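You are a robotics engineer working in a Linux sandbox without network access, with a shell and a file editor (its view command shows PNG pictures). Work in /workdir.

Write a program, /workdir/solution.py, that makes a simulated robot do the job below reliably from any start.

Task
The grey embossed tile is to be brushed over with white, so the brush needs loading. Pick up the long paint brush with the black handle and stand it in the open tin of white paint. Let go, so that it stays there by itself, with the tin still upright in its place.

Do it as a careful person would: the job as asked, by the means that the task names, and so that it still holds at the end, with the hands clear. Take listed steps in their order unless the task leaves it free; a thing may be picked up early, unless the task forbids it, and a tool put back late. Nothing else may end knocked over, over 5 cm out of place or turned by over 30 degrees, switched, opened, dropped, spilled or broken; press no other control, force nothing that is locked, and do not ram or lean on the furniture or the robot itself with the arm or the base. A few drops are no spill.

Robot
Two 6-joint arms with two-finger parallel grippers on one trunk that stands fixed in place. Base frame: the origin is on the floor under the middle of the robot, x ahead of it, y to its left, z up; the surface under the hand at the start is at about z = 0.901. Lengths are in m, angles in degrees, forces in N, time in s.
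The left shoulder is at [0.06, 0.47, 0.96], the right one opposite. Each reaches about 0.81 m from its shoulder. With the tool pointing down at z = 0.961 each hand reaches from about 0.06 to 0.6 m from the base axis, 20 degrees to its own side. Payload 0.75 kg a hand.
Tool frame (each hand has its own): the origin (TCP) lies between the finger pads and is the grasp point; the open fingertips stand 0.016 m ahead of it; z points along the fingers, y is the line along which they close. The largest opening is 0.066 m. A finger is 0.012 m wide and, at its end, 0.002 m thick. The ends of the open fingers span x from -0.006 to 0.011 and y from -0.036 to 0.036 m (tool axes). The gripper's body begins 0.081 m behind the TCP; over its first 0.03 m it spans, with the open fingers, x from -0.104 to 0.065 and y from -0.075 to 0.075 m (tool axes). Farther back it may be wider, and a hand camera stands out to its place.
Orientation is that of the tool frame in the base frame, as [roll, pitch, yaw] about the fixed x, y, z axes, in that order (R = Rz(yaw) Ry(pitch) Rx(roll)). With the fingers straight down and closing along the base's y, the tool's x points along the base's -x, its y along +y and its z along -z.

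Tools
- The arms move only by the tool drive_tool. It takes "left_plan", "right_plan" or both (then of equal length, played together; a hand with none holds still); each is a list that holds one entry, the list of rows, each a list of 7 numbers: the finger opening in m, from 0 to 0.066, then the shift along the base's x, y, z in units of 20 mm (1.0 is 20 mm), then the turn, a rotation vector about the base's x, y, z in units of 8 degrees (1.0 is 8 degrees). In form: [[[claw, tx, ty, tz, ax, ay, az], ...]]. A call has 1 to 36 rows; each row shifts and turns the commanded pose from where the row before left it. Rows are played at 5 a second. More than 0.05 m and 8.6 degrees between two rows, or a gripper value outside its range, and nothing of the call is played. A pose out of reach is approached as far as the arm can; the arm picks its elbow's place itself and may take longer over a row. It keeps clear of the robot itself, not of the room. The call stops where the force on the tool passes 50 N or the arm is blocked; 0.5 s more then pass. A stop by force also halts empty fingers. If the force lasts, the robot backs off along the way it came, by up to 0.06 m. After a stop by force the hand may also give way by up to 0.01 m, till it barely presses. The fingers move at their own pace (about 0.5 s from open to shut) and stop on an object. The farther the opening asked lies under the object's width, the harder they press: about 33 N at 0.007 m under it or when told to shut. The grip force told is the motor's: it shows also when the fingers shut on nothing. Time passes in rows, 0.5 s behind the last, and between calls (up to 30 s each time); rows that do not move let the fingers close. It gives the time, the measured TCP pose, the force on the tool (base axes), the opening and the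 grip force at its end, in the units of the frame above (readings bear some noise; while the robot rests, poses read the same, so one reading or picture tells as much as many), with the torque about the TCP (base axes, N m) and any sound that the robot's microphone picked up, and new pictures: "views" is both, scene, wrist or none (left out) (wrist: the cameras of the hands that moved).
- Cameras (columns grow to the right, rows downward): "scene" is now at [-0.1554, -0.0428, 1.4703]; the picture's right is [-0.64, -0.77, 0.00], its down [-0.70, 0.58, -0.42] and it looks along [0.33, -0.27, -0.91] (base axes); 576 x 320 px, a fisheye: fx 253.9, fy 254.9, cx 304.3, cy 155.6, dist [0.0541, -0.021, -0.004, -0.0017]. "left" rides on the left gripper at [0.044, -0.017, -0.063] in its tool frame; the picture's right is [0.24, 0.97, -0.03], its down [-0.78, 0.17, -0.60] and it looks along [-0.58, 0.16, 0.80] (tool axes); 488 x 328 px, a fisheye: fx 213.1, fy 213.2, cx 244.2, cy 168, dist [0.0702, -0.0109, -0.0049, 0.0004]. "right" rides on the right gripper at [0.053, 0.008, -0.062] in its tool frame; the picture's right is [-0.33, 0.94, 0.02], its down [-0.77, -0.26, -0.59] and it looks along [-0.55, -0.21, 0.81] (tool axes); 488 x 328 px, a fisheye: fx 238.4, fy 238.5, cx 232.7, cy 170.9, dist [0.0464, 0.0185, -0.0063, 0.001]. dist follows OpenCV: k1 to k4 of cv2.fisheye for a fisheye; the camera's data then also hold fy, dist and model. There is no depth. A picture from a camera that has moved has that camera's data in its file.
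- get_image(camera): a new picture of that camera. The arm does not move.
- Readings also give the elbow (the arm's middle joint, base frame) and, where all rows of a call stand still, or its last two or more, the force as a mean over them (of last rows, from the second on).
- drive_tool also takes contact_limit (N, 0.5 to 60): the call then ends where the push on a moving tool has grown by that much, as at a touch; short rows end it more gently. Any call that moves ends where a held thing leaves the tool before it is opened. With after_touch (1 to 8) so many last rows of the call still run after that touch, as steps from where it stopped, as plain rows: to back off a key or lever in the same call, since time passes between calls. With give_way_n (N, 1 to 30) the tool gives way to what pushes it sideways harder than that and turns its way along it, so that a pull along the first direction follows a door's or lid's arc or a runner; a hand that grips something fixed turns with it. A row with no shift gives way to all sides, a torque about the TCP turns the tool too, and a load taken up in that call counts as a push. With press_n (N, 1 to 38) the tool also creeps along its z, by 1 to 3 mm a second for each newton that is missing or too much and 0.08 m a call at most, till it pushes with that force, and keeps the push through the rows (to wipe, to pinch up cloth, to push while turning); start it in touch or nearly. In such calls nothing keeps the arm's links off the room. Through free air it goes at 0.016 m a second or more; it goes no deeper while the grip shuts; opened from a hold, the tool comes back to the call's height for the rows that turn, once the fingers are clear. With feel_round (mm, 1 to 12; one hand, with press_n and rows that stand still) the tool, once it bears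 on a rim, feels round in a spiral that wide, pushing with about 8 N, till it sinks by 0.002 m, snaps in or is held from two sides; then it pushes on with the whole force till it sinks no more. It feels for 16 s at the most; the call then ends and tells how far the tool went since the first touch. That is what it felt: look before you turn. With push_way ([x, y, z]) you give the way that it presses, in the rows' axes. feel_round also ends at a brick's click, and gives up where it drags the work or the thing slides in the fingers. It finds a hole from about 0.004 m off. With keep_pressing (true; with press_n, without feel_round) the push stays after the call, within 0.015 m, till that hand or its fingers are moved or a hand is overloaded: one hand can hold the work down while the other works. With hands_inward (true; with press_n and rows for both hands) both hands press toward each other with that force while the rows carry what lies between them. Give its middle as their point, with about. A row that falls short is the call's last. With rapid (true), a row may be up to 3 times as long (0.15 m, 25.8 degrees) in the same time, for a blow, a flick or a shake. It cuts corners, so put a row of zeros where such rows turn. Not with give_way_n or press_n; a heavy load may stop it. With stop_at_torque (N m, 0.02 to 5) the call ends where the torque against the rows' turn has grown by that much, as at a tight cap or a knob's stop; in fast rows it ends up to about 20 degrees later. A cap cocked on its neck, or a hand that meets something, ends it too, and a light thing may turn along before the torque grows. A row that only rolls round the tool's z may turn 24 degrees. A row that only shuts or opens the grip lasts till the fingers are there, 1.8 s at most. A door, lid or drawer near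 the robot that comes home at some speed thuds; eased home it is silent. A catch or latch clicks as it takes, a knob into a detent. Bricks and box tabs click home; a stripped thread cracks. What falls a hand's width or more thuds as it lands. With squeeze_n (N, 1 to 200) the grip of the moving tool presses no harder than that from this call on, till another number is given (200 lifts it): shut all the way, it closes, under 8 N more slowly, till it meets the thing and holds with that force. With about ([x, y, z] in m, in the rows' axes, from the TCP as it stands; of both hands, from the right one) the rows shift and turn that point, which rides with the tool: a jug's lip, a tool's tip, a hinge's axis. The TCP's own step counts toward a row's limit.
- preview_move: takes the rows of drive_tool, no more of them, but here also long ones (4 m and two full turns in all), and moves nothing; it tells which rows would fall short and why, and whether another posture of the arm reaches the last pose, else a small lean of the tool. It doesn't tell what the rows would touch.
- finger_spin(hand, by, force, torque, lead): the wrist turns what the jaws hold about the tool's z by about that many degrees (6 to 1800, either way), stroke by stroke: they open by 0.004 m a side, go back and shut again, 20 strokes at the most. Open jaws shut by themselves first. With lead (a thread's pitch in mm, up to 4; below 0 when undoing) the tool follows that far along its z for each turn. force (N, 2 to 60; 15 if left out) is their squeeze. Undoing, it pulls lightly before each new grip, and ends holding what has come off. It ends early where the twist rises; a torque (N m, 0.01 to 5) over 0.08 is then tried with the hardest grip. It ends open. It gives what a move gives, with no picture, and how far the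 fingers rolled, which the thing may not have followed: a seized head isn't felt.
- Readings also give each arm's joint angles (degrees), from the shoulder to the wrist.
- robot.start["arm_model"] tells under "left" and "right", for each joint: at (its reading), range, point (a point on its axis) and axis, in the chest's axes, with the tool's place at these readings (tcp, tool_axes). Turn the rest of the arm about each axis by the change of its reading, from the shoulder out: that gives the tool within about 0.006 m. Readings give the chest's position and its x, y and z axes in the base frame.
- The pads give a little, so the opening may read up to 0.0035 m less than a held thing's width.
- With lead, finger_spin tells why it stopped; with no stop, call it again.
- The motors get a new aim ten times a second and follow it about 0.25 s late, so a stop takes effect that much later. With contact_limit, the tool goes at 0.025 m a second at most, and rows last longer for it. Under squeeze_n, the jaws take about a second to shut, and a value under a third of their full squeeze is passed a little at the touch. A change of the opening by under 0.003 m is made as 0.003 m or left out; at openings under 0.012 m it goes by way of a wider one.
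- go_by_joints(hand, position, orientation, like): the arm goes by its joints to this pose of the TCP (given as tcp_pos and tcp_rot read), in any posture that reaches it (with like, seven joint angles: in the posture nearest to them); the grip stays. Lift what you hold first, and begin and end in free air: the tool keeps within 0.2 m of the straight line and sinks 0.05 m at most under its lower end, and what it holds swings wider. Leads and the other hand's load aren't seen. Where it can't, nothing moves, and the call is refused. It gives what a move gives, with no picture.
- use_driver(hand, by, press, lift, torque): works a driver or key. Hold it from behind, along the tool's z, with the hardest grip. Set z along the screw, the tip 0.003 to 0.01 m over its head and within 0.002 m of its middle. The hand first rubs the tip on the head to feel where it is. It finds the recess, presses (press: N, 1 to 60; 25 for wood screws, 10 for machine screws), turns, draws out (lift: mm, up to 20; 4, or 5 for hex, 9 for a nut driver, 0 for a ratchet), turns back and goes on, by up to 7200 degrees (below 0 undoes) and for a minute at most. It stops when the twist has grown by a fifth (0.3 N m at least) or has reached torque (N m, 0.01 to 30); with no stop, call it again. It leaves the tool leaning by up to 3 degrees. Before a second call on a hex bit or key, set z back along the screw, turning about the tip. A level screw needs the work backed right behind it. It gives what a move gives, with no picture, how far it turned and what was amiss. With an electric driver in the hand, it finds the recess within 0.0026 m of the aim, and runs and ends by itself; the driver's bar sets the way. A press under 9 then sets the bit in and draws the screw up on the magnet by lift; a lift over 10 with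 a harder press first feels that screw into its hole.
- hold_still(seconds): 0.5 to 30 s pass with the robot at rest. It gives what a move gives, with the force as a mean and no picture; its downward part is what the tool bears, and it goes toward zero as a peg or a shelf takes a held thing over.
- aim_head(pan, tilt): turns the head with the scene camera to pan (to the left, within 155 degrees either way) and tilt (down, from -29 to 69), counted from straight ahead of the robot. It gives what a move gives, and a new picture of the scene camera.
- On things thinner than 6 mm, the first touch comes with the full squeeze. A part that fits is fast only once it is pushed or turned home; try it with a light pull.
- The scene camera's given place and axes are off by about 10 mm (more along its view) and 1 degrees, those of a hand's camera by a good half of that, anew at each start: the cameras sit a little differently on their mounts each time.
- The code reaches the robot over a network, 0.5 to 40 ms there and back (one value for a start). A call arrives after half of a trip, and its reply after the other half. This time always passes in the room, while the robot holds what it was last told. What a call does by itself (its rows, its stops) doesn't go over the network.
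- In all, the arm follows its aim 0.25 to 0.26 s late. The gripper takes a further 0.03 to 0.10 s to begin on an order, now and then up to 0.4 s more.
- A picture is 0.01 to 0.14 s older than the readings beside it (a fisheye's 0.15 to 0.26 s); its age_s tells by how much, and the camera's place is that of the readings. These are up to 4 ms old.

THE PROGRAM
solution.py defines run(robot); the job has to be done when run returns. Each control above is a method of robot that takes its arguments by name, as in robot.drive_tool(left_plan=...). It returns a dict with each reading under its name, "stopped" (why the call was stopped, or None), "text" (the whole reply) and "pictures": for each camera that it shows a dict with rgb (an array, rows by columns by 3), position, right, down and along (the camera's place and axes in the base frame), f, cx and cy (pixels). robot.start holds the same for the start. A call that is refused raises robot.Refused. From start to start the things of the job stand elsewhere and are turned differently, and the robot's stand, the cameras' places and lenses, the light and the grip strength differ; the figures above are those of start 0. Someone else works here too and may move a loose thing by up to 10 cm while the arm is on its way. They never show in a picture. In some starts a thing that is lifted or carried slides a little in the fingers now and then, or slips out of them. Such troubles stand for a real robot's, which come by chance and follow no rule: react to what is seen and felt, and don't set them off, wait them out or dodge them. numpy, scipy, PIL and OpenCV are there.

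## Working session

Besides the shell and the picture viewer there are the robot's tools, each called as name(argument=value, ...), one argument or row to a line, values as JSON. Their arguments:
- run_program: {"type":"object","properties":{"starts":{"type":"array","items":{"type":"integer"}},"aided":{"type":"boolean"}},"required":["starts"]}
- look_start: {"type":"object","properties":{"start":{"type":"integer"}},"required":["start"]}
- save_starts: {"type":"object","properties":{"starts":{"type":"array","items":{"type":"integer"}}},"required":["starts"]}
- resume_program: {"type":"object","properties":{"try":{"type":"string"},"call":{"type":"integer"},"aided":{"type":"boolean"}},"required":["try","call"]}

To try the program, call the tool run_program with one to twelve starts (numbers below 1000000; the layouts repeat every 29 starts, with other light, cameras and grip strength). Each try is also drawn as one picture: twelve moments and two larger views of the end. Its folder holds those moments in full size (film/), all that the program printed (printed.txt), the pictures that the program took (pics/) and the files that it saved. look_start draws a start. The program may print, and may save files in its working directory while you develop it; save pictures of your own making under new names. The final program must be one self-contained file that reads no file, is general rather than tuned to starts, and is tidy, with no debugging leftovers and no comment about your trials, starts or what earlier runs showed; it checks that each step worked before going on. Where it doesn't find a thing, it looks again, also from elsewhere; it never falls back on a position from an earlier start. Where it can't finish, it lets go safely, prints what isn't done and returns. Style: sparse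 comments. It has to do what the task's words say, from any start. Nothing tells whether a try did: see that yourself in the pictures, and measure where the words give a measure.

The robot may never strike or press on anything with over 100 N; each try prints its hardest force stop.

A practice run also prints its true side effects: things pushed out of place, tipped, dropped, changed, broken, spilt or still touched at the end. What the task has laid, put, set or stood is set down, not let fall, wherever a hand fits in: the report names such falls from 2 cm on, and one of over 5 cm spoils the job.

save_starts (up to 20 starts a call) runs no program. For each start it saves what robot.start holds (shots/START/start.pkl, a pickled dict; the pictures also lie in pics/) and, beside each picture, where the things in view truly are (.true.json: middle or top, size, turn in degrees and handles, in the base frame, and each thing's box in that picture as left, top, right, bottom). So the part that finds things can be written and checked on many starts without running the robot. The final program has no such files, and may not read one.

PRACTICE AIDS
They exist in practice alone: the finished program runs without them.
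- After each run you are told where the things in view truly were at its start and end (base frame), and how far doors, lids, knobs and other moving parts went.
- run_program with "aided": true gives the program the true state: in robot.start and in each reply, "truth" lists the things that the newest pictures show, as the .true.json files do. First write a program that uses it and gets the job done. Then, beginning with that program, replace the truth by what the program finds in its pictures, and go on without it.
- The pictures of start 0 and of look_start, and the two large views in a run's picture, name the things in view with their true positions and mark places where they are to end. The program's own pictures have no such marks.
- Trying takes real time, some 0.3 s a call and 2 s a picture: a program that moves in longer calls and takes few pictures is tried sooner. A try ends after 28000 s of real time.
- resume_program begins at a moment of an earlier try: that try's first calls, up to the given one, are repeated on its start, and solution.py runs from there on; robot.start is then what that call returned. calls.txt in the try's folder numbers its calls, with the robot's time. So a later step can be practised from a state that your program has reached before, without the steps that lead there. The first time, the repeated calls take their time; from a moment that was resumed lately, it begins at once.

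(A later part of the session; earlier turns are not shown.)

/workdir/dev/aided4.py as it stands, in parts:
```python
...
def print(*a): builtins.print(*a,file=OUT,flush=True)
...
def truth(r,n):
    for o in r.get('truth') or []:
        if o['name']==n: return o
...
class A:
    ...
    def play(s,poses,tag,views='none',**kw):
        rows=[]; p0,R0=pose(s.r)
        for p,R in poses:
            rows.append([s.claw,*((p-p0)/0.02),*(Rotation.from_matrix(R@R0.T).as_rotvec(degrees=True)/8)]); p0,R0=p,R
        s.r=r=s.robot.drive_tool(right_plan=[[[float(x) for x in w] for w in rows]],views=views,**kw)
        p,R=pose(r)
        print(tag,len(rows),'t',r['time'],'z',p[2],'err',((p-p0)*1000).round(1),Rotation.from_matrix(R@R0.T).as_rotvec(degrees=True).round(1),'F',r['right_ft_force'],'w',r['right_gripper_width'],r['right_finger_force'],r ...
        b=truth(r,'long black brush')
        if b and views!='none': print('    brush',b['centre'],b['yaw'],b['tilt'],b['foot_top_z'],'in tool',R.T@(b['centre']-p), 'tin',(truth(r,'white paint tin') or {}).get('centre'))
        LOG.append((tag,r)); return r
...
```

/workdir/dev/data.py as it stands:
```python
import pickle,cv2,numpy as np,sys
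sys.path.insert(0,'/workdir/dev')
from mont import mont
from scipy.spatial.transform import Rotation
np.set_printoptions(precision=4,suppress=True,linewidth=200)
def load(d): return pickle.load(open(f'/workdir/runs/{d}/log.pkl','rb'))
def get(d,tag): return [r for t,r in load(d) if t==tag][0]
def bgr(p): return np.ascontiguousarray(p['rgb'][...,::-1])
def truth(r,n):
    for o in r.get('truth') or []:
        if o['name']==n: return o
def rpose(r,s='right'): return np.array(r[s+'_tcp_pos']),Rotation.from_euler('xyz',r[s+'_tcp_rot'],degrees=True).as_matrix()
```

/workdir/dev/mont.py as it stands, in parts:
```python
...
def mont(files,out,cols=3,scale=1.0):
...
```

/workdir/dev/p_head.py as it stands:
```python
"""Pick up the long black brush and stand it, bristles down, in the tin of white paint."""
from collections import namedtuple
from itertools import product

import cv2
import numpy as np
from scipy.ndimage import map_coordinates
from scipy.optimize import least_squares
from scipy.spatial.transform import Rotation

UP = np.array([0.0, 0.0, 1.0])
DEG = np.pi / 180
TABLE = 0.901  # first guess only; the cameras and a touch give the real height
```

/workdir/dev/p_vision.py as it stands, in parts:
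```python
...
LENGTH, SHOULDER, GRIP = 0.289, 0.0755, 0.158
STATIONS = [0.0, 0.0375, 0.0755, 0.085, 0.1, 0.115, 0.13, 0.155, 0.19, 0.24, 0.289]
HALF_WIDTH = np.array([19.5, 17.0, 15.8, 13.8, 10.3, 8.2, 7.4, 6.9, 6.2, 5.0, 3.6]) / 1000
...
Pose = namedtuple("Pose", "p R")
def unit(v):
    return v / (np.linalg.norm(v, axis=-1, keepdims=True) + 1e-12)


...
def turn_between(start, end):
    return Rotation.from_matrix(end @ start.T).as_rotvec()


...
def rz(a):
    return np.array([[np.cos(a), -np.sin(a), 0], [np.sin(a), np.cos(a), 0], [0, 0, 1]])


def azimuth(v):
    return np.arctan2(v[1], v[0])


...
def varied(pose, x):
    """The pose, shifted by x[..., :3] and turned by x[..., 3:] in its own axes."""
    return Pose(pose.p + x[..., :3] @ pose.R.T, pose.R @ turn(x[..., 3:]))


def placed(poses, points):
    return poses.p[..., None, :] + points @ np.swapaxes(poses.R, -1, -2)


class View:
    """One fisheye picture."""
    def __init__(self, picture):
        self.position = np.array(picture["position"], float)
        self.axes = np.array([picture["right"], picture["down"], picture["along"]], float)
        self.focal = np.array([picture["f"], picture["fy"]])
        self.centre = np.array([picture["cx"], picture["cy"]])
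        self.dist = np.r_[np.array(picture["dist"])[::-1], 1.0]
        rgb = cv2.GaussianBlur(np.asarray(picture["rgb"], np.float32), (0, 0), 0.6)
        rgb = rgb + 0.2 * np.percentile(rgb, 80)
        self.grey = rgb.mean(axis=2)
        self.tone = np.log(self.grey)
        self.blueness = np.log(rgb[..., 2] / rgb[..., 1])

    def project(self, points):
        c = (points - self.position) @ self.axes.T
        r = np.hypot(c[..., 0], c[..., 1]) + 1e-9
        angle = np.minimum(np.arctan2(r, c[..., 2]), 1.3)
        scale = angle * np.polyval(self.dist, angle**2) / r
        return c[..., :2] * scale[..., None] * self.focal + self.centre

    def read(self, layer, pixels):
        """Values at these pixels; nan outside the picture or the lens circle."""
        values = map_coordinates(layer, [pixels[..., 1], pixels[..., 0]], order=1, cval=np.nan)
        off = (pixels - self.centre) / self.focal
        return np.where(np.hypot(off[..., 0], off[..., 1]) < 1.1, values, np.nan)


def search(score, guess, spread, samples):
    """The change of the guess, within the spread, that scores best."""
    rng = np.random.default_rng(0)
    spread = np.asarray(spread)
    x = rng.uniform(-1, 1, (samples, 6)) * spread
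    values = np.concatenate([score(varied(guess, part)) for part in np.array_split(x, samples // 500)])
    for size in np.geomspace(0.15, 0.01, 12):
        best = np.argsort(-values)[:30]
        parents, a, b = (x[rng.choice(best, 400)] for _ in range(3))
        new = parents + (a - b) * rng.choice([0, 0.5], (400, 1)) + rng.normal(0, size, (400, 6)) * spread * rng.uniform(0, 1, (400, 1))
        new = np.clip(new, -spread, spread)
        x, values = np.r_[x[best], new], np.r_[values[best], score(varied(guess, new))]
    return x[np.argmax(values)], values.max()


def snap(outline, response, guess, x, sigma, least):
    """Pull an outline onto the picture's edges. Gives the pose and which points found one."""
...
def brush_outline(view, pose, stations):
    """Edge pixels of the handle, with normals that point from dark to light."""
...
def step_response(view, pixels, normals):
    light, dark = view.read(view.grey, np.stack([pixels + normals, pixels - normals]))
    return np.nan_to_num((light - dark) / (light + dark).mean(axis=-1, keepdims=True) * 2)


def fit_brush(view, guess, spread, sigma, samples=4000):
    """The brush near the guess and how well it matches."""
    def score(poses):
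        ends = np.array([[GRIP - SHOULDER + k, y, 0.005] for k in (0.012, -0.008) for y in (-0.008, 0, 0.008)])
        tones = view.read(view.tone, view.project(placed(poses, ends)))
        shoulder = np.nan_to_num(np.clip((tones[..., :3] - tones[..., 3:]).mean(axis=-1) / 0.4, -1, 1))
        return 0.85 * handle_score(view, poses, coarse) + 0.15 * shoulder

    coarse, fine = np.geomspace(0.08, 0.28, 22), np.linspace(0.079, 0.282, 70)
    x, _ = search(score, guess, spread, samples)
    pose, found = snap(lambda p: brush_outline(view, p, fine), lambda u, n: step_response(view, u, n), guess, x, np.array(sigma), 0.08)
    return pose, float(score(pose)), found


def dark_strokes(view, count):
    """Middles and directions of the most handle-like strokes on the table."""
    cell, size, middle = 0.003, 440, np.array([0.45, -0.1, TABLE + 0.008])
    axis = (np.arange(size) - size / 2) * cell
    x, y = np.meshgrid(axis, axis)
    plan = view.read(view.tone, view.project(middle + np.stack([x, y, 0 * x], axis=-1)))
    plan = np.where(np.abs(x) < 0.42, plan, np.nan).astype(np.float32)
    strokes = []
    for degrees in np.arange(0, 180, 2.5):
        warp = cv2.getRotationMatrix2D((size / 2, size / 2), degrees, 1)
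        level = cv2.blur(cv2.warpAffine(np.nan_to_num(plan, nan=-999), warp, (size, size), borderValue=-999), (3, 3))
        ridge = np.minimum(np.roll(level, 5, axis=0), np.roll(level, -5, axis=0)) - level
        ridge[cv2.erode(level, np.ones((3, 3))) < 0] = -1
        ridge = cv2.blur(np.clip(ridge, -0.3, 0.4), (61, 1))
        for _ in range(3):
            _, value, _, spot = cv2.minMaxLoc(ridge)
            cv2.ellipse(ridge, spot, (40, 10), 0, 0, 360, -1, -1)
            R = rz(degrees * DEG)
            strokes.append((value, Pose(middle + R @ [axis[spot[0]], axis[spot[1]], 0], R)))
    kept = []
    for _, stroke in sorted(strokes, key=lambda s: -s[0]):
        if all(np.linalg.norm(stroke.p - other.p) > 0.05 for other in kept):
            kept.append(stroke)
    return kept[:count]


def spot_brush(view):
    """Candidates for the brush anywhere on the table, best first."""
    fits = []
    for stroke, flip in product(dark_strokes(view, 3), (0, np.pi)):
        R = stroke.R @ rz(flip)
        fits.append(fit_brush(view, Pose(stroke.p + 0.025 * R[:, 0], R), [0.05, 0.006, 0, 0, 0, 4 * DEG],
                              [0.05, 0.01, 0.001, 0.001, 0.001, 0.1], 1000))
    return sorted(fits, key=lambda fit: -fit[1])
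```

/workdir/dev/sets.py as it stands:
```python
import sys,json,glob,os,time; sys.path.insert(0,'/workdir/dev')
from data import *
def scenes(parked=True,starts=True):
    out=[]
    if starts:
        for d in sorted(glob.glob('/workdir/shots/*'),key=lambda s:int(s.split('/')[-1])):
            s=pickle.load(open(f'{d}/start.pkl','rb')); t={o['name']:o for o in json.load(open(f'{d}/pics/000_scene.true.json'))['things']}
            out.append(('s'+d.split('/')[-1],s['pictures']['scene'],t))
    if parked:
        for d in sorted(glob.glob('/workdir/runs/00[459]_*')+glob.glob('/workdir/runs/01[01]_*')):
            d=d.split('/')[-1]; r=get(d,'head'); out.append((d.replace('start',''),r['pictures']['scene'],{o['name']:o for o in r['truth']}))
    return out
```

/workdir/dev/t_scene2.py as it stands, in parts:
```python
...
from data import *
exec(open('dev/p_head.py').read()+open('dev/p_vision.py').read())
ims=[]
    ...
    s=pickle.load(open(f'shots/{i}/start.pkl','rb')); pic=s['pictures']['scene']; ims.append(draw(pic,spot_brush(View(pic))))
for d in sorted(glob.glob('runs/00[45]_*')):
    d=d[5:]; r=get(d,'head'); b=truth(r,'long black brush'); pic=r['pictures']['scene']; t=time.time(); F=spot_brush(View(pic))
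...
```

View /tmp/m.png

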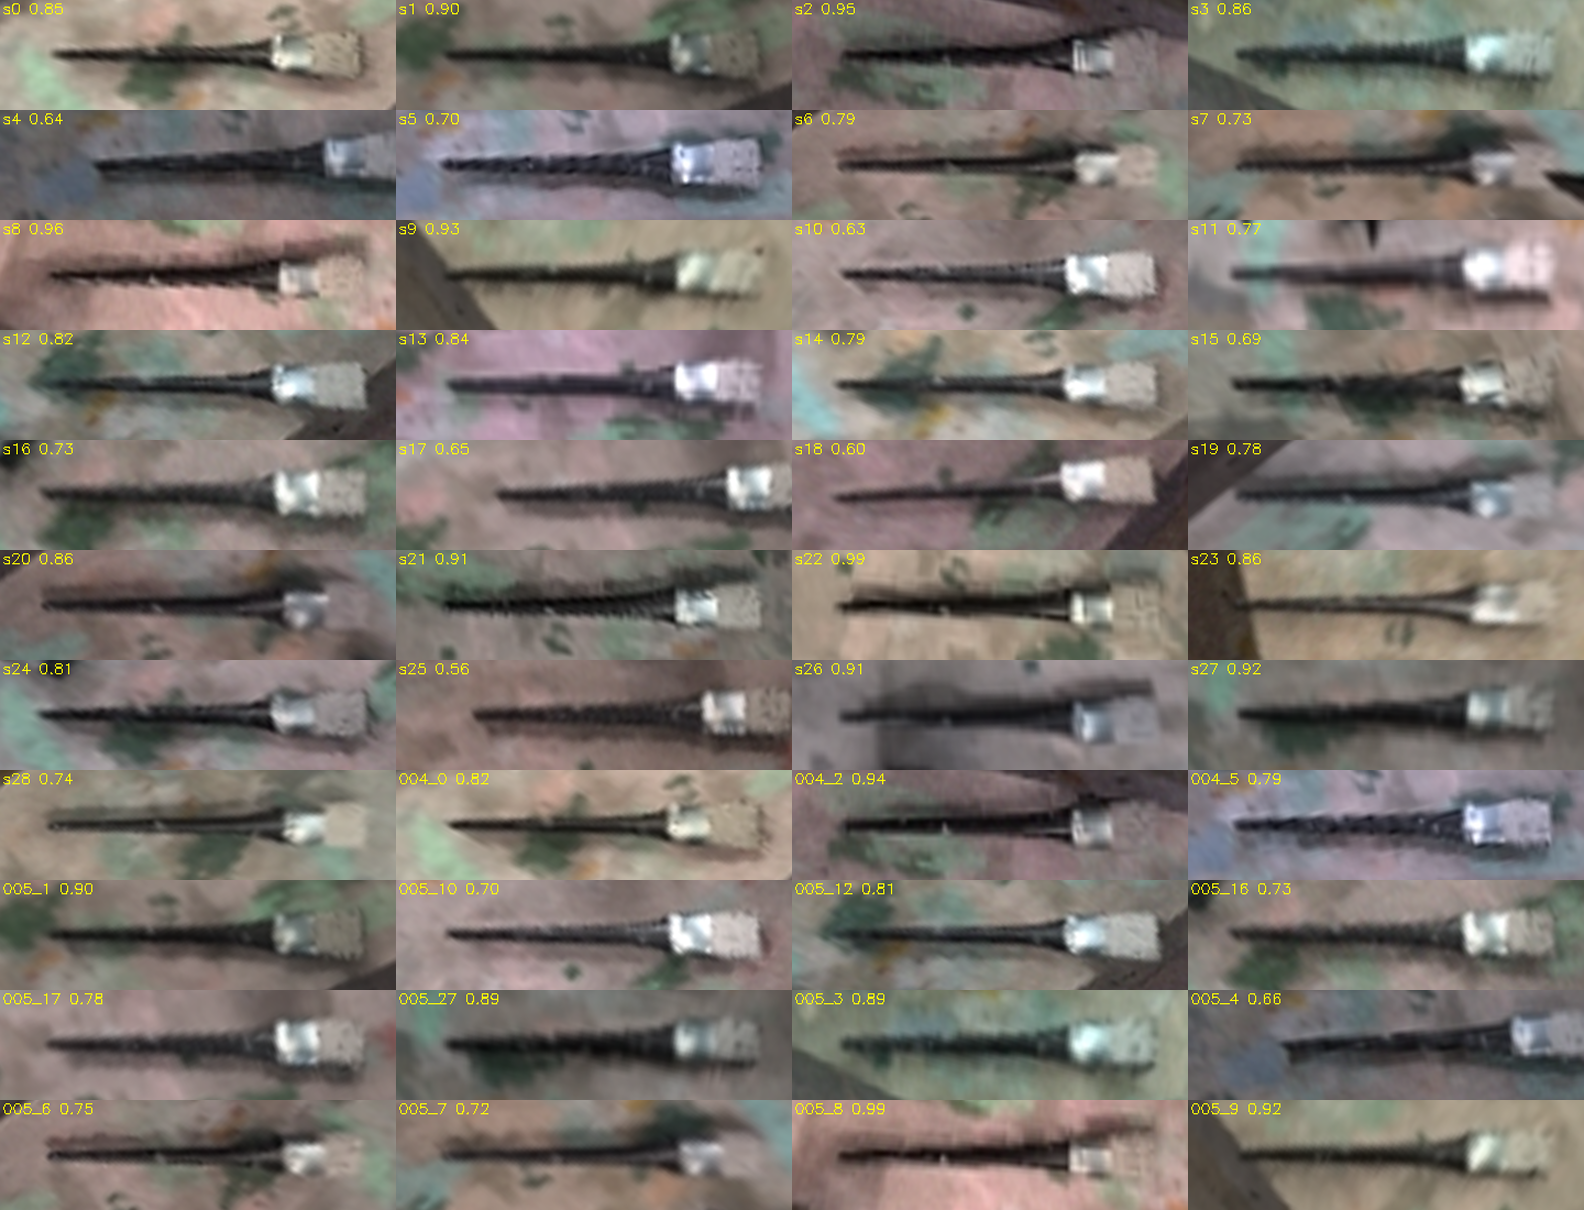

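```bash
cd /workdir && python3 - <<'E'
s=open('dev/p_vision.py').read()
old=s[s.index("def fit_brush("):s.index("def dark_strokes(")]
new='''def lying_score(view, poses):
    """Match of a brush on the table: a dark handle on even ground, ending in a bright ferrule."""
    def sample(layer, stations, y):
        return view.sample(layer, poses, np.stack(np.broadcast_arrays(GRIP - np.asarray(stations), y, 0.002), axis=-1))

    stations = np.geomspace(0.082, 0.28, 20)
    w = np.interp(stations, STATIONS, HALF_WIDTH)
    beside = np.outer([-1, 1], w + 0.014)
    handle = np.sort(sample(view.tone, stations, np.outer([-0.6, 0, 0.6], w)), axis=-2)
    ridge = level(sample(view.tone, stations, beside).min(axis=-2) - np.array([0.4, 0.4, 0.2]) @ handle, 0.5)
    ferrule = sample(view.tone, [0.061, 0.065, 0.07], np.c_[[-0.008, 0, 0.008]]).mean(axis=-1)
    step = level(ferrule - sample(view.tone, 0.082, [-0.008, 0, 0.008]), 1.0)
    gleam = level(ferrule.mean(axis=-1, keepdims=True) - sample(view.tone, [0.055, 0.065, 0.075], np.c_[[-0.027, 0.027]]).max(axis=-2), 0.3)
    sides = sample(view.redness, stations, beside)
    uneven = np.abs(level(sides[..., 0, :] - sides[..., 1, :], 0.15))
    return 0.55 * ridge + 0.25 * step + 0.2 * gleam - 0.25 * uneven**2


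def fit_brush(view, guess, spread, sigma, samples=4000):
    """The brush near the guess and how well it matches."""
    fine = np.linspace(0.079, 0.282, 70)
    x, value = search(lambda poses: lying_score(view, poses), guess, spread, samples)
    return varied(guess, x), float(value), np.zeros(1)


'''
s=s.replace(old,new)
s=s.replace('''        self.blueness = np.log(rgb[..., 2] / rgb[..., 1])
''','''        self.redness = np.log(rgb[..., 0] / rgb[..., 2])
        self.blueness = np.log(rgb[..., 2] / rgb[..., 1])
''')
s=s.replace('''

def search(''','''
    def sample(self, layer, poses, points):
        """Values at these points of a thing, for each of its poses."""
        values = self.read(layer, self.project(placed(poses, points.reshape(-1, 3))))
        return values.reshape(values.shape[:-1] + points.shape[:-1])


def level(contrasts, full):
    """Mean of the contrasts that are in view, each limited to -1..1."""
    count = np.maximum(np.isfinite(contrasts).sum(axis=-1), 0.4 * contrasts.shape[-1])
    return np.nansum(np.tanh(1.3 * contrasts / full), axis=-1) / count


def search(''',1)
s=s.replace("dark_strokes(view, 3)","dark_strokes(view, 6)").replace("[0.05, 0.006, 0, 0, 0, 4 * DEG]","[0.06, 0.008, 0, 0, 0, 5 * DEG]")
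open('dev/p_vision.py','w').write(s)
E
cat > dev/t_scene.py <<'E'
import sys; sys.path.insert(0,'dev')
from sets import *
exec(open('dev/p_head.py').read()+open('dev/p_vision.py').read())
for n,pic,T in scenes():
    b=T['long black brush']; t=time.time(); F=spot_brush(View(pic))
    err=lambda p:(((p.p+p.R[:,0]*(GRIP-LENGTH/2)-b['centre'])*1000).round(),round((azimuth(p.R[:,0])/DEG-b['yaw']+180)%360-180,1))
    ok=[np.linalg.norm(err(f[0])[0])<45 and abs(err(f[0])[1])<8 for f in F]
    good=[f for f,o in zip(F,ok) if o]; bad=[f for f,o in zip(F,ok) if not o]
    print(n,'OK ' if ok[0] else 'BAD',*(err(good[0][0])+(round(good[0][1],2),) if good else ['none']),'| false',*err(bad[0][0]),round(bad[0][1],2),round(time.time()-t,1))
E
python3 dev/t_scene.py
cat > /tmp/a.py <<'E'
import sys; sys.path.insert(0,'dev')
from sets import *
exec(open('dev/p_head.py').read()+open('dev/p_vision.py').read())
ims=[]
for n,pic,t in scenes():
    b=t.get('white paint tin')
    if not b: continue
    v=View(pic); c=np.array(b['centre']); d=unit(c-v.position); r=unit(np.cross(d,UP)); dn=np.cross(d,r)
    x,y=np.meshgrid(np.arange(-.08,.08,.001),np.arange(-.1,.1,.001))
    u=v.project(c+x[...,None]*r+y[...,None]*dn).astype(np.float32)
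    im=cv2.remap(bgr(pic),u[...,0],u[...,1],cv2.INTER_CUBIC); cv2.putText(im,n,(2,12),0,0.45,(0,255,255),1); ims.append(im)
mont(ims,'/tmp/m.png',9,1.15)
E
python3 /tmp/a.py
```

```text
s0 OK  [-9.  5.  0.] -0.2 0.75 | false [ 148. -111.    0.] 145.1 0.45 1.3
s1 OK  [-9. -4. -7.] 1.2 0.9 | false [  26. -125.   -7.] 178.8 0.46 1.2
s2 OK  [ 1. 13.  8.] 2.4 0.75 | false [13. 82.  8.] 175.1 0.51 1.2
s3 OK  [-1. 14.  0.] -0.1 0.83 | false [-31. -47.   0.] -177.0 0.53 1.2
s4 OK  [-16.   8.  10.] -0.5 0.88 | false [-25. -60.  10.] 180.0 0.52 1.1
s5 OK  [0. 3. 9.] 0.9 0.91 | false [  7. -64.   9.] -174.1 0.58 1.1
s6 OK  [-0. 23.  7.] 1.5 0.83 | false [-46.  79.   7.] 177.6 0.54 1.1
s7 OK  [-15.  20.   9.] 1.5 0.69 | false [-62.  75.   9.] 177.9 0.5 1.1
s8 OK  [-18.  15.   6.] 3.4 0.74 | false [-55. -61.   6.] -7.2 0.52 1.2
s9 OK  [ 11. -10.  -6.] -1.9 0.85 | false [-298. -356.   -6.] 68.2 0.44 1.2
s10 OK  [10.  2. 11.] 0.1 0.81 | false [ 52. -39.  11.] -176.4 0.44 1.2
s11 OK  [19.  4.  3.] 0.4 0.76 | false [ 102. -167.    3.] 68.8 0.45 1.2
s12 OK  [13. 11.  8.] 0.6 0.89 | false [358. -56.   8.] 37.5 0.5 1.1
s13 OK  [-17.  -7.   1.] -0.7 0.85 | false [-341. -697.    1.] -179.6 0.53 1.1
s14 OK  [ -7. -21.   2.] 0.2 0.87 | false [ 28. -81.   2.] -178.8 0.48 1.2
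s15 OK  [ -0. -18.   0.] 1.3 0.82 | false [ 15. -88.   0.] -173.7 0.51 1.2
s16 OK  [-15.  -1.  10.] -0.2 0.82 | false [  69. -326.   10.] 32.4 0.48 1.3
s17 OK  [13. 13.  4.] -0.1 0.9 | false [ 28. -55.   4.] 178.0 0.54 1.2
s18 OK  [-2. -6. 10.] 1.7 0.73 | false [ 47. -62.  10.] -178.9 0.46 1.1
s19 OK  [-16.  10.   5.] 2.0 0.66 | false [-259. -436.    5.] 163.5 0.39 1.1
s20 OK  [19.  1. -3.] -0.2 0.8 | false [-26.  68.  -3.] 179.3 0.54 1.2
s21 OK  [ 2.  3. -6.] 3.8 0.87 | false [11. 76. -6.] 179.9 0.5 1.3
s22 OK  [ 9. -1. -3.] 2.5 0.91 | false [38. 67. -3.] -180.0 0.59 1.3
s23 OK  [-1. 10.  0.] -0.3 0.78 | false [274.  55.   0.] 37.3 0.46 1.2
s24 OK  [ 16. -14.  -5.] -0.6 0.74 | false [150. -49.  -5.] 123.8 0.49 1.2
s25 OK  [-6. 16. -5.] 0.7 0.88 | false [  4. -58.  -5.] -178.2 0.61 1.2
s26 OK  [-5.  4. -1.] 3.1 0.76 | false [-3. 79. -1.] 176.8 0.49 1.3
s27 OK  [-23.   7.   5.] -1.7 0.89 | false [-52. -53.   5.] -177.3 0.58 1.3
s28 OK  [-14.   3.   2.] 2.4 0.82 | false [-181.  683.    2.] -39.7 0.5 1.2
004_0 OK  [-3.  2.  0.] -0.3 0.74 | false [ 31. -49.   0.] 179.7 0.43 1.1
004_2 OK  [ 4. 10.  8.] 1.3 0.79 | false [16. 75.  8.] 177.1 0.52 1.1
004_5 OK  [-3.  5.  9.] 0.5 0.9 | false [  3. -60.   9.] -174.5 0.59 1.1
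005_1 OK  [-6. -7. -7.] 1.1 0.9 | false [265.  -9.  -7.] -50.1 0.47 1.2
005_10 OK  [ 5. -7. 11.] -0.2 0.82 | false [-369. -536.   11.] -47.4 0.49 1.3
005_12 OK  [15. 13.  8.] 0.3 0.88 | false [-276. -367.    8.] -39.3 0.49 1.3
005_16 OK  [-13.  -0.  10.] 0.1 0.85 | false [  68. -326.   10.] 34.7 0.5 1.4
005_17 OK  [ 6. 11.  4.] -0.3 0.89 | false [285.  47.   4.] 74.4 0.61 1.4
005_27 OK  [-27.   5.   5.] -1.2 0.88 | false [-55. -55.   5.] -177.5 0.57 1.5
005_3 OK  [-0. 12.  0.] -0.8 0.83 | false [-30. -49.   0.] -177.5 0.51 1.5
005_4 OK  [-19.   9.  10.] 0.0 0.89 | false [-21. -57.  10.] -177.6 0.52 1.6
005_6 OK  [-1. 22.  7.] 1.4 0.84 | false [-48.  79.   7.] 177.1 0.57 1.5
005_7 OK  [-10.  18.   9.] 1.6 0.68 | false [ 98. 622.   9.] 14.9 0.48 1.5
005_8 OK  [-17.  21.   6.] 2.8 0.74 | false [ 1. 87.  6.] 177.3 0.48 1.5
005_9 OK  [ 1. -7. -6.] -1.0 0.86 | false [-200.  663.   -6.] 57.5 0.56 1.5
```

View /tmp/m.png

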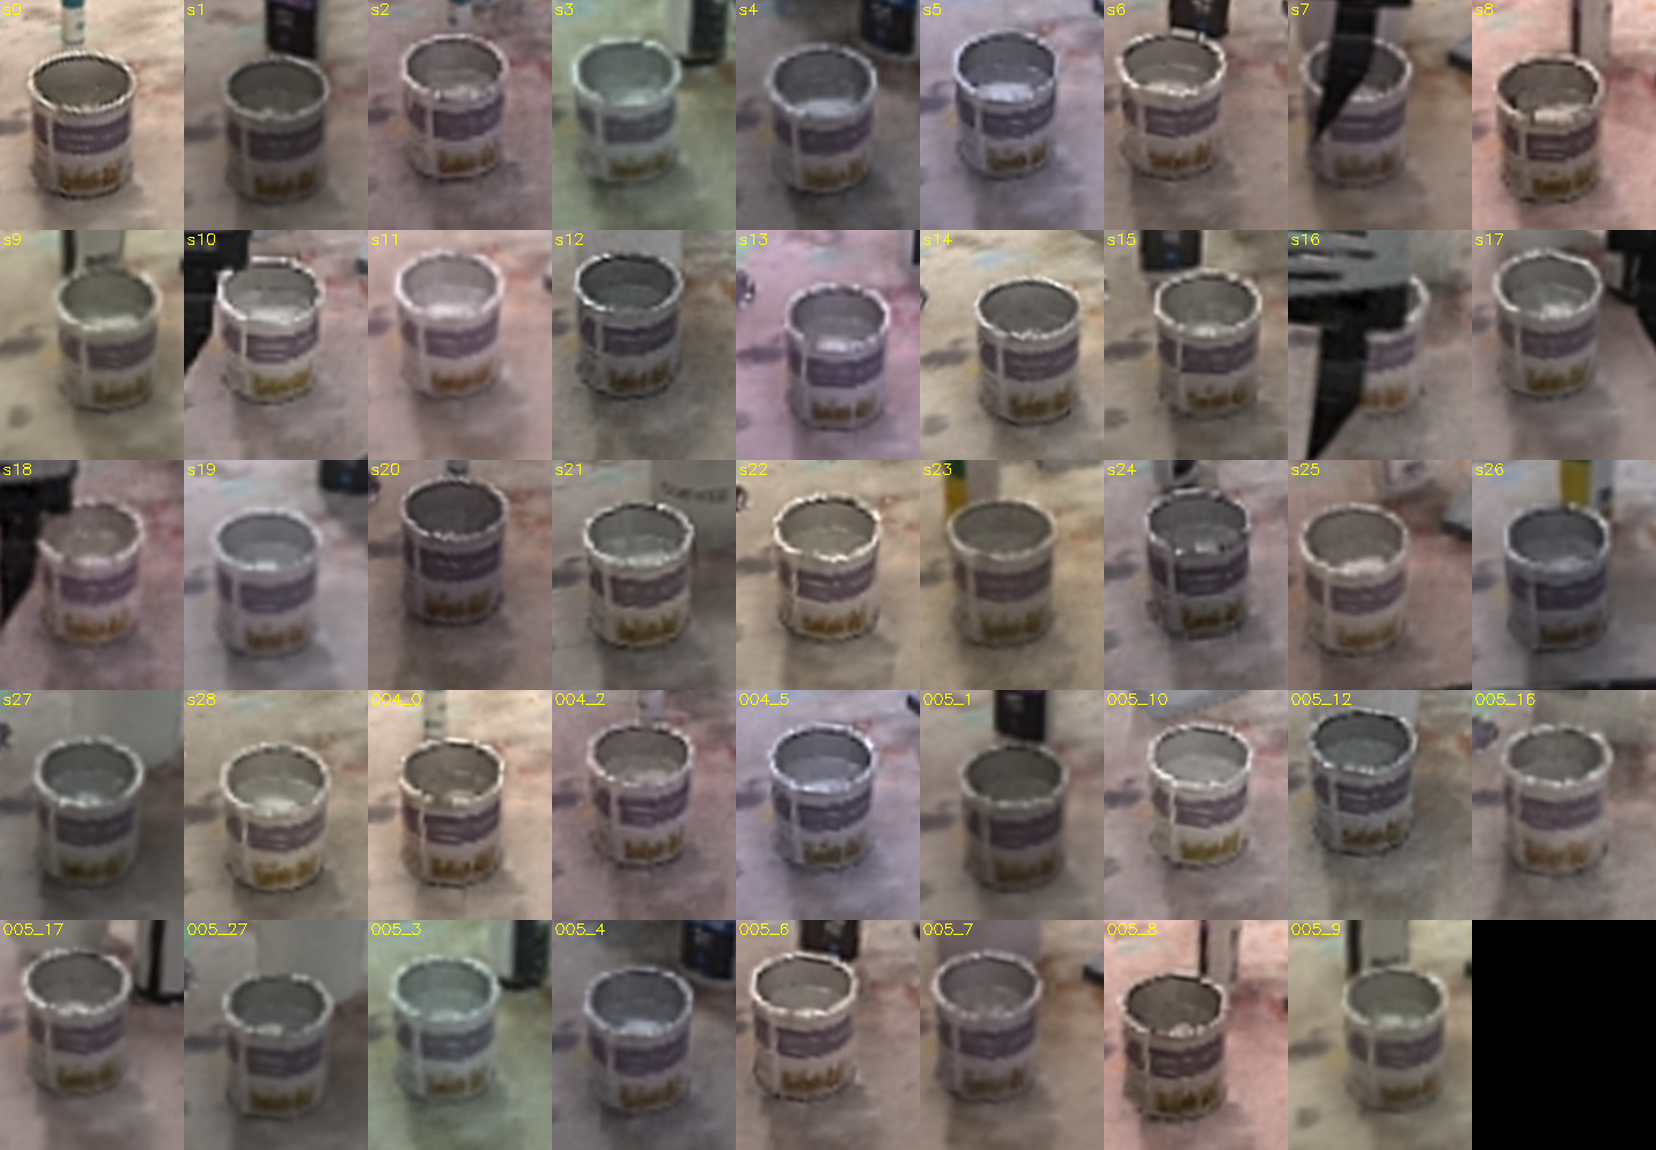

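```bash
cd /workdir && cat > /tmp/a.py <<'E'
import sys; sys.path.insert(0,'dev')
from sets import *
ims=[]
for d in sorted(glob.glob('runs/00[4-7]*')):
    L=load(d[5:]); print(d[5:],[t+('' if r['right_gripper_width']>0.004 else '!') for t,r in L if 'right' in (r.get('pictures') or {})])
for d in ['005_start3','005_start6','005_start9','005_start27','007_start17']:
    for t in ['carry','hover','in0','in2']:
        r=get(d,t); im=bgr(r['pictures']['right']); cv2.putText(im,d+t,(2,12),0,0.45,(0,255,255),1); ims.append(im)
mont(ims,'/tmp/m.png',4,1)
E
python3 /tmp/a.py
```

```text
004_start0 ['high', 'above', 'near', 'near2', 'touch', 'shut', 'lift', 'carry', 'hover', 'in0', 'in1', 'in2', 'in3', 'in4', 'in5', 'in6', 'open', 'back', 'back2']
004_start2 ['high', 'above', 'near', 'near2', 'touch', 'shut', 'lift', 'carry', 'hover', 'in0', 'in1', 'in2', 'in3', 'in4', 'in5', 'in6', 'open', 'back', 'back2']
004_start5 ['high', 'above', 'near', 'near2', 'touch', 'shut', 'lift', 'carry', 'hover', 'in0', 'in1', 'in2', 'in3', 'in4', 'in5', 'in6', 'open', 'back', 'back2']
005_start1 ['high', 'above', 'near', 'near2', 'touch', 'shut!', 'lift!', 'carry!', 'hover!']
005_start10 ['high', 'above', 'near', 'near2', 'touch', 'shut', 'lift', 'carry', 'hover', 'in0', 'in1', 'in2', 'in3', 'in4', 'in5!']
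005_start12 ['high', 'above', 'near', 'near2', 'touch', 'shut', 'lift!', 'carry!', 'hover!']
005_start16 ['high', 'above', 'near', 'near2', 'touch', 'shut', 'lift', 'carry', 'hover', 'in0', 'in1', 'in2', 'in3', 'in4', 'in5', 'in6', 'open', 'back2', 'back3']
005_start17 ['high', 'above', 'near', 'near2', 'touch', 'shut', 'lift!', 'carry!', 'hover!']
005_start27 ['high', 'above', 'near', 'near2', 'touch', 'shut', 'lift', 'carry', 'hover', 'in0', 'in1', 'in2', 'in3', 'in4', 'in5', 'in6', 'open', 'back2', 'back3']
005_start3 ['high', 'above', 'near', 'near2', 'touch', 'shut', 'lift', 'carry', 'hover', 'in0', 'in1', 'in2', 'in3', 'in4', 'in5', 'in6', 'open', 'back2', 'back3']
005_start4 ['high', 'above', 'near', 'near2', 'touch', 'shut', 'lift!', 'carry!', 'hover!']
005_start6 ['high', 'above', 'near', 'near2', 'touch', 'shut', 'lift', 'carry', 'hover', 'in0', 'in1', 'in2', 'in3', 'in4', 'in5', 'in6', 'open', 'back2', 'back3']
005_start7 ['high', 'above', 'near', 'near2', 'touch', 'shut', 'lift', 'carry', 'hover', 'in0', 'in1', 'in2', 'in3', 'in4', 'in5', 'in6', 'open', 'back2', 'back3']
005_start8 ['high', 'above', 'near', 'near2', 'touch', 'shut!', 'lift!', 'carry!', 'hover!']
005_start9 ['high', 'above', 'near', 'near2', 'touch', 'shut', 'lift', 'carry', 'hover', 'in0', 'in1', 'in2', 'in3', 'in4', 'in5', 'in6', 'open', 'back2', 'back3']
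006_start10 ['high', 'above', 'near', 'touch', 'shut!', 'lift!', 'carry!', 'hover!']
006_start12 ['high', 'above', 'near', 'touch', 'shut!', 'lift!', 'carry!', 'hover!']
006_start16 ['high', 'above', 'near', 'touch', 'shut!', 'lift!', 'carry!', 'hover!']
006_start17 ['high', 'above', 'near', 'touch', 'shut!', 'lift!', 'carry!', 'hover!']
006_start4 ['high', 'above', 'near', 'touch', 'shut!', 'lift!', 'carry!', 'hover!']
006_start8 ['high', 'above', 'near', 'touch', 'shut!', 'lift!', 'carry!', 'hover!']
007_start10 ['high', 'above', 'near', 'touch', 'shut', 'lift', 'carry', 'hover', 'in0', 'in1', 'in2', 'in3', 'in4', 'back3']
007_start12 ['high', 'above', 'near', 'touch', 'shut!', 'lift!', 'carry!', 'hover!']
007_start16 ['high', 'above', 'near', 'touch', 'shut', 'lift!', 'carry!', 'hover!']
007_start17 ['high', 'above', 'near', 'touch', 'shut', 'lift', 'carry', 'hover', 'in0', 'in1', 'in2', 'in3', 'in4', 'back3']
007_start4 ['high', 'above', 'near', 'touch', 'shut!', 'lift!', 'carry!', 'hover!']
007_start8 ['high', 'above', 'near', 'touch', 'shut', 'lift', 'carry!', 'hover!']
```

View /tmp/m.png

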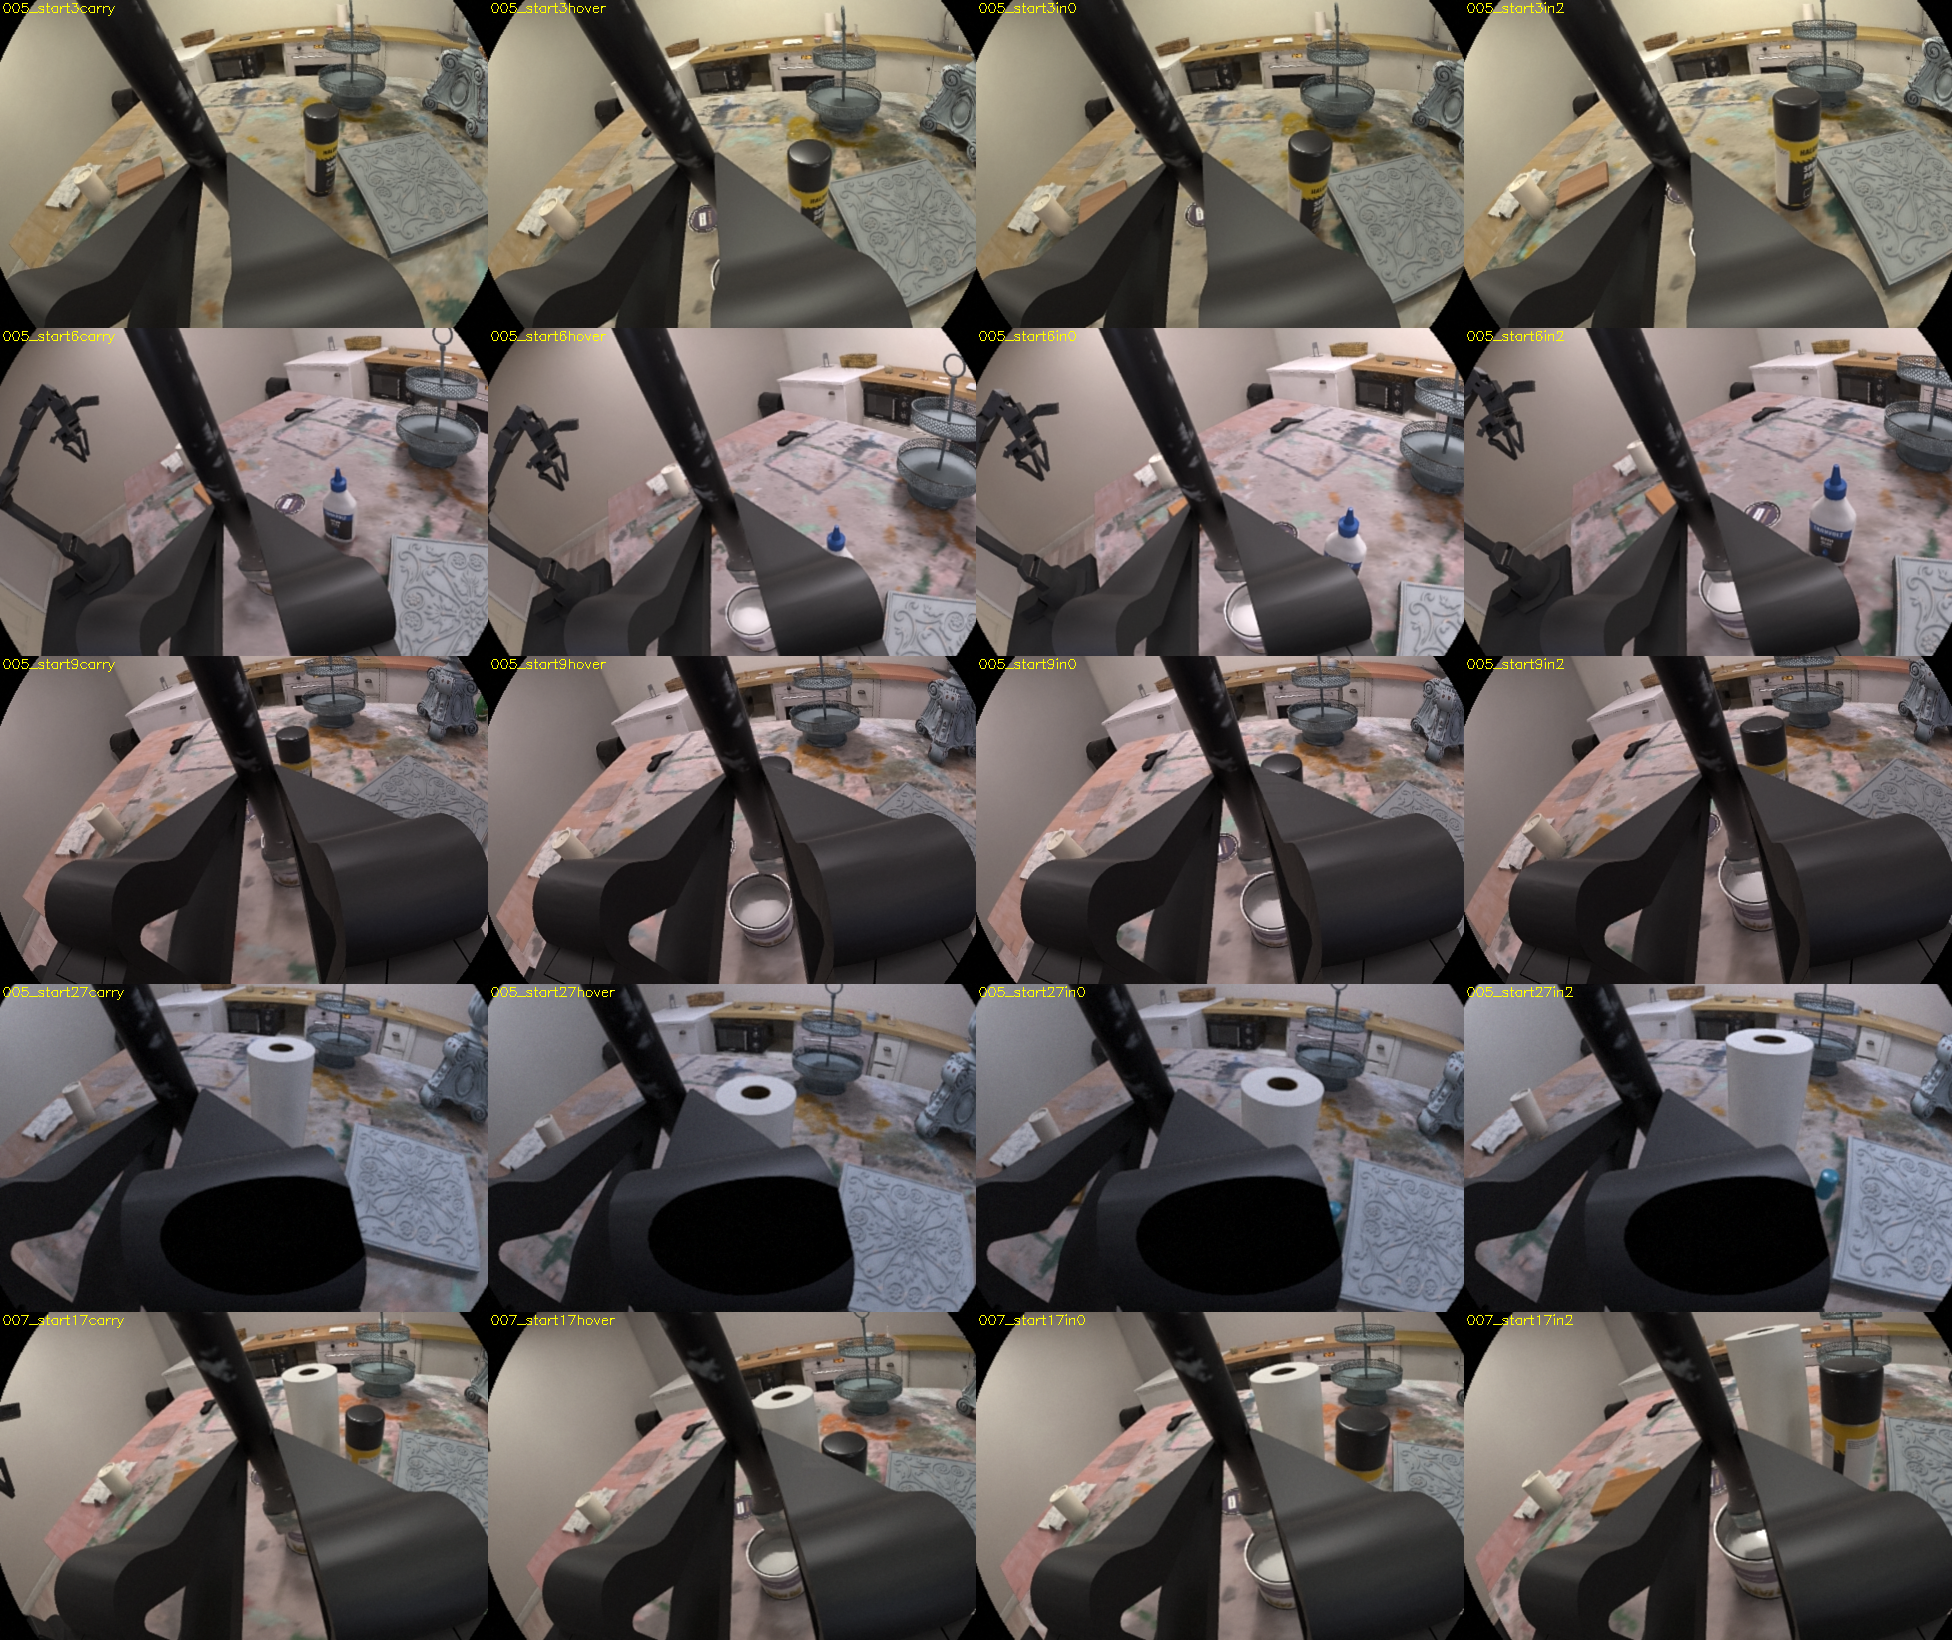

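```bash
cd /workdir && python3 - <<'E'
s=open('dev/p_vision.py').read()
s=s.replace('''    return varied(guess, x), float(value), np.zeros(1)
''','''    pose, found = snap(lambda p: brush_outline(view, p, fine), lambda u, n: step_response(view, u, n), guess, x, np.array(sigma), 0.08)
    return pose, float(value), found
''')
open('dev/p_vision.py','w').write(s)
E
cat > dev/t_wrist.py <<'E'
import sys; sys.path.insert(0,'dev')
from sets import *
exec(open('dev/p_head.py').read()+open('dev/p_vision.py').read())
ims=[]
for d in sorted(glob.glob('runs/00[45]_*')):
    d=d[5:]; line=d
    for tag in ('above','near','touch'):
        r=get(d,tag); b=truth(r,'long black brush'); pic=r['pictures']['right']; v=View(pic); R=rz(b['yaw']*DEG)
        g=Pose(np.array(b['centre'])-R[:,0]*(GRIP-LENGTH/2),R); t=time.time()
        p,sc,f=fit_brush(v,g,[0.04,0.04,0.02,0,0,10*DEG],[0.05, 0.05, 0.02, 0.05, 0.06, 0.2],4000)
        line+=f' | {tag} {(R.T@(p.p-g.p)*1000).round()} {(R.T@turn_between(R,p.R)/DEG).round()} {sc:.2f} {f.sum()}'
        im=bgr(pic).copy(); u,_=brush_outline(v,p,np.linspace(0.079, 0.282, 70))
        for q,o in zip(u,f): cv2.circle(im,tuple(map(int,(q*16).round())),12,(0,255,0) if o else (0,0,255),-1,cv2.LINE_AA,4)
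        cv2.putText(im,d+tag,(2,12),0,0.45,(0,255,255),1)
        if tag!='touch' and d in('004_start0','004_start5','005_start27','005_start3','005_start10','005_start8'): ims.append(im)
    print(line)
mont(ims,'/tmp/m.png',4,1)
E
python3 dev/t_wrist.py
```

```text
004_start0 | above [20. 10. 16.] [-1. -4. -6.] 0.79 69 | near [12.  6. 18.] [-1. -1. -6.] 0.73 29 | touch [19.  1. 13.] [-1. -3. -7.] 0.76 30
004_start2 | above [ 47. -10. -54.] [-1. -1. -4.] 0.91 128 | near [ 65.  -4. -19.] [-0. -3. -4.] 0.70 81 | touch [20.  4.  7.] [-2.  1. -4.] 0.70 66
004_start5 | above [ 2.  1. -5.] [-2.  2. -3.] 0.88 103 | near [33.  2.  2.] [  2.  -1. -11.] 0.69 26 | touch [-11.   6.   1.] [ 1. -2. -8.] 0.72 33
005_start1 | above [22.  3. 21.] [-1.  0. -0.] 0.76 86 | near [-2.  1. -0.] [0. 0. 0.] 0.53 1 | touch [36. -0.  2.] [1. 1. 3.] 0.74 35
005_start10 | above [-23.  24.  50.] [-1. -2.  2.] 0.78 90 | near [-4. 14. 27.] [-1.  7. -5.] 0.85 40 | touch [18.  4. 10.] [-0.  2. -1.] 0.83 55
005_start12 | above [ 50.  -7. -42.] [-1.  2.  1.] 0.71 99 | near [24. 17. -7.] [-0. -1. -8.] 0.85 14 | touch [ 15.   4. -12.] [2. 1. 0.] 0.77 65
005_start16 | above [-18.  22.  52.] [-1. -2. -0.] 0.84 83 | near [22. 11.  7.] [-0. -6. -3.] 0.85 42 | touch [-16.  13.  23.] [ 1. -1. -6.] 0.88 23
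005_start17 | above [-5. 12. 14.] [-2.  3. -3.] 0.83 51 | near [14. 11. 12.] [-1. -2.  0.] 0.81 60 | touch [16. 11. 15.] [-1.  4. -1.] 0.80 51
005_start27 | above [ 4. -4.  7.] [-3. -2. -7.] 0.91 48 | near [ 56. -11.   3.] [-1. 13. -7.] 0.89 67 | touch [14. -4. 16.] [-1.  3. -6.] 0.85 27
005_start3 | above [ 60.   0. -58.] [-1.  1.  2.] 0.86 135 | near [ 0.  6. 23.] [-2.  6. -0.] 0.87 64 | touch [-11.   8.  19.] [-2.  1.  4.] 0.77 29
005_start4 | above [8. 6. 4.] [-3.  6. -2.] 0.87 50 | near [-10.   8.  11.] [ 1. -0. -3.] 0.87 31 | touch [-23.   9.  10.] [-0. -1. -2.] 0.75 31
005_start6 | above [16.  0. -4.] [-0. -1.  1.] 0.85 132 | near [16.  7.  8.] [ 1. -2.  2.] 0.79 101 | touch [28.  8. 13.] [ 1. -2.  1.] 0.60 50
005_start7 | above [-1.  2. -1.] [-1.  2.  1.] 0.79 117 | near [  8.  -4. -15.] [ 2. -8.  5.] 0.72 53 | touch [-4.  4. 14.] [-0. -4. -1.] 0.59 30
005_start8 | above [17.  8. -4.] [ 0. -6. -4.] 0.72 106 | near [35.  3. 17.] [-0.  3.  0.] 0.69 35 | touch [ 8. -4. 14.] [-0. -2. -4.] 0.69 36
005_start9 | above [-6. -8. -0.] [-2.  2. -2.] 0.91 103 | near [-30.   4.  12.] [-1.  0.  1.] 0.89 69 | touch [19.  3. -4.] [ 0.  5. -4.] 0.78 47
```

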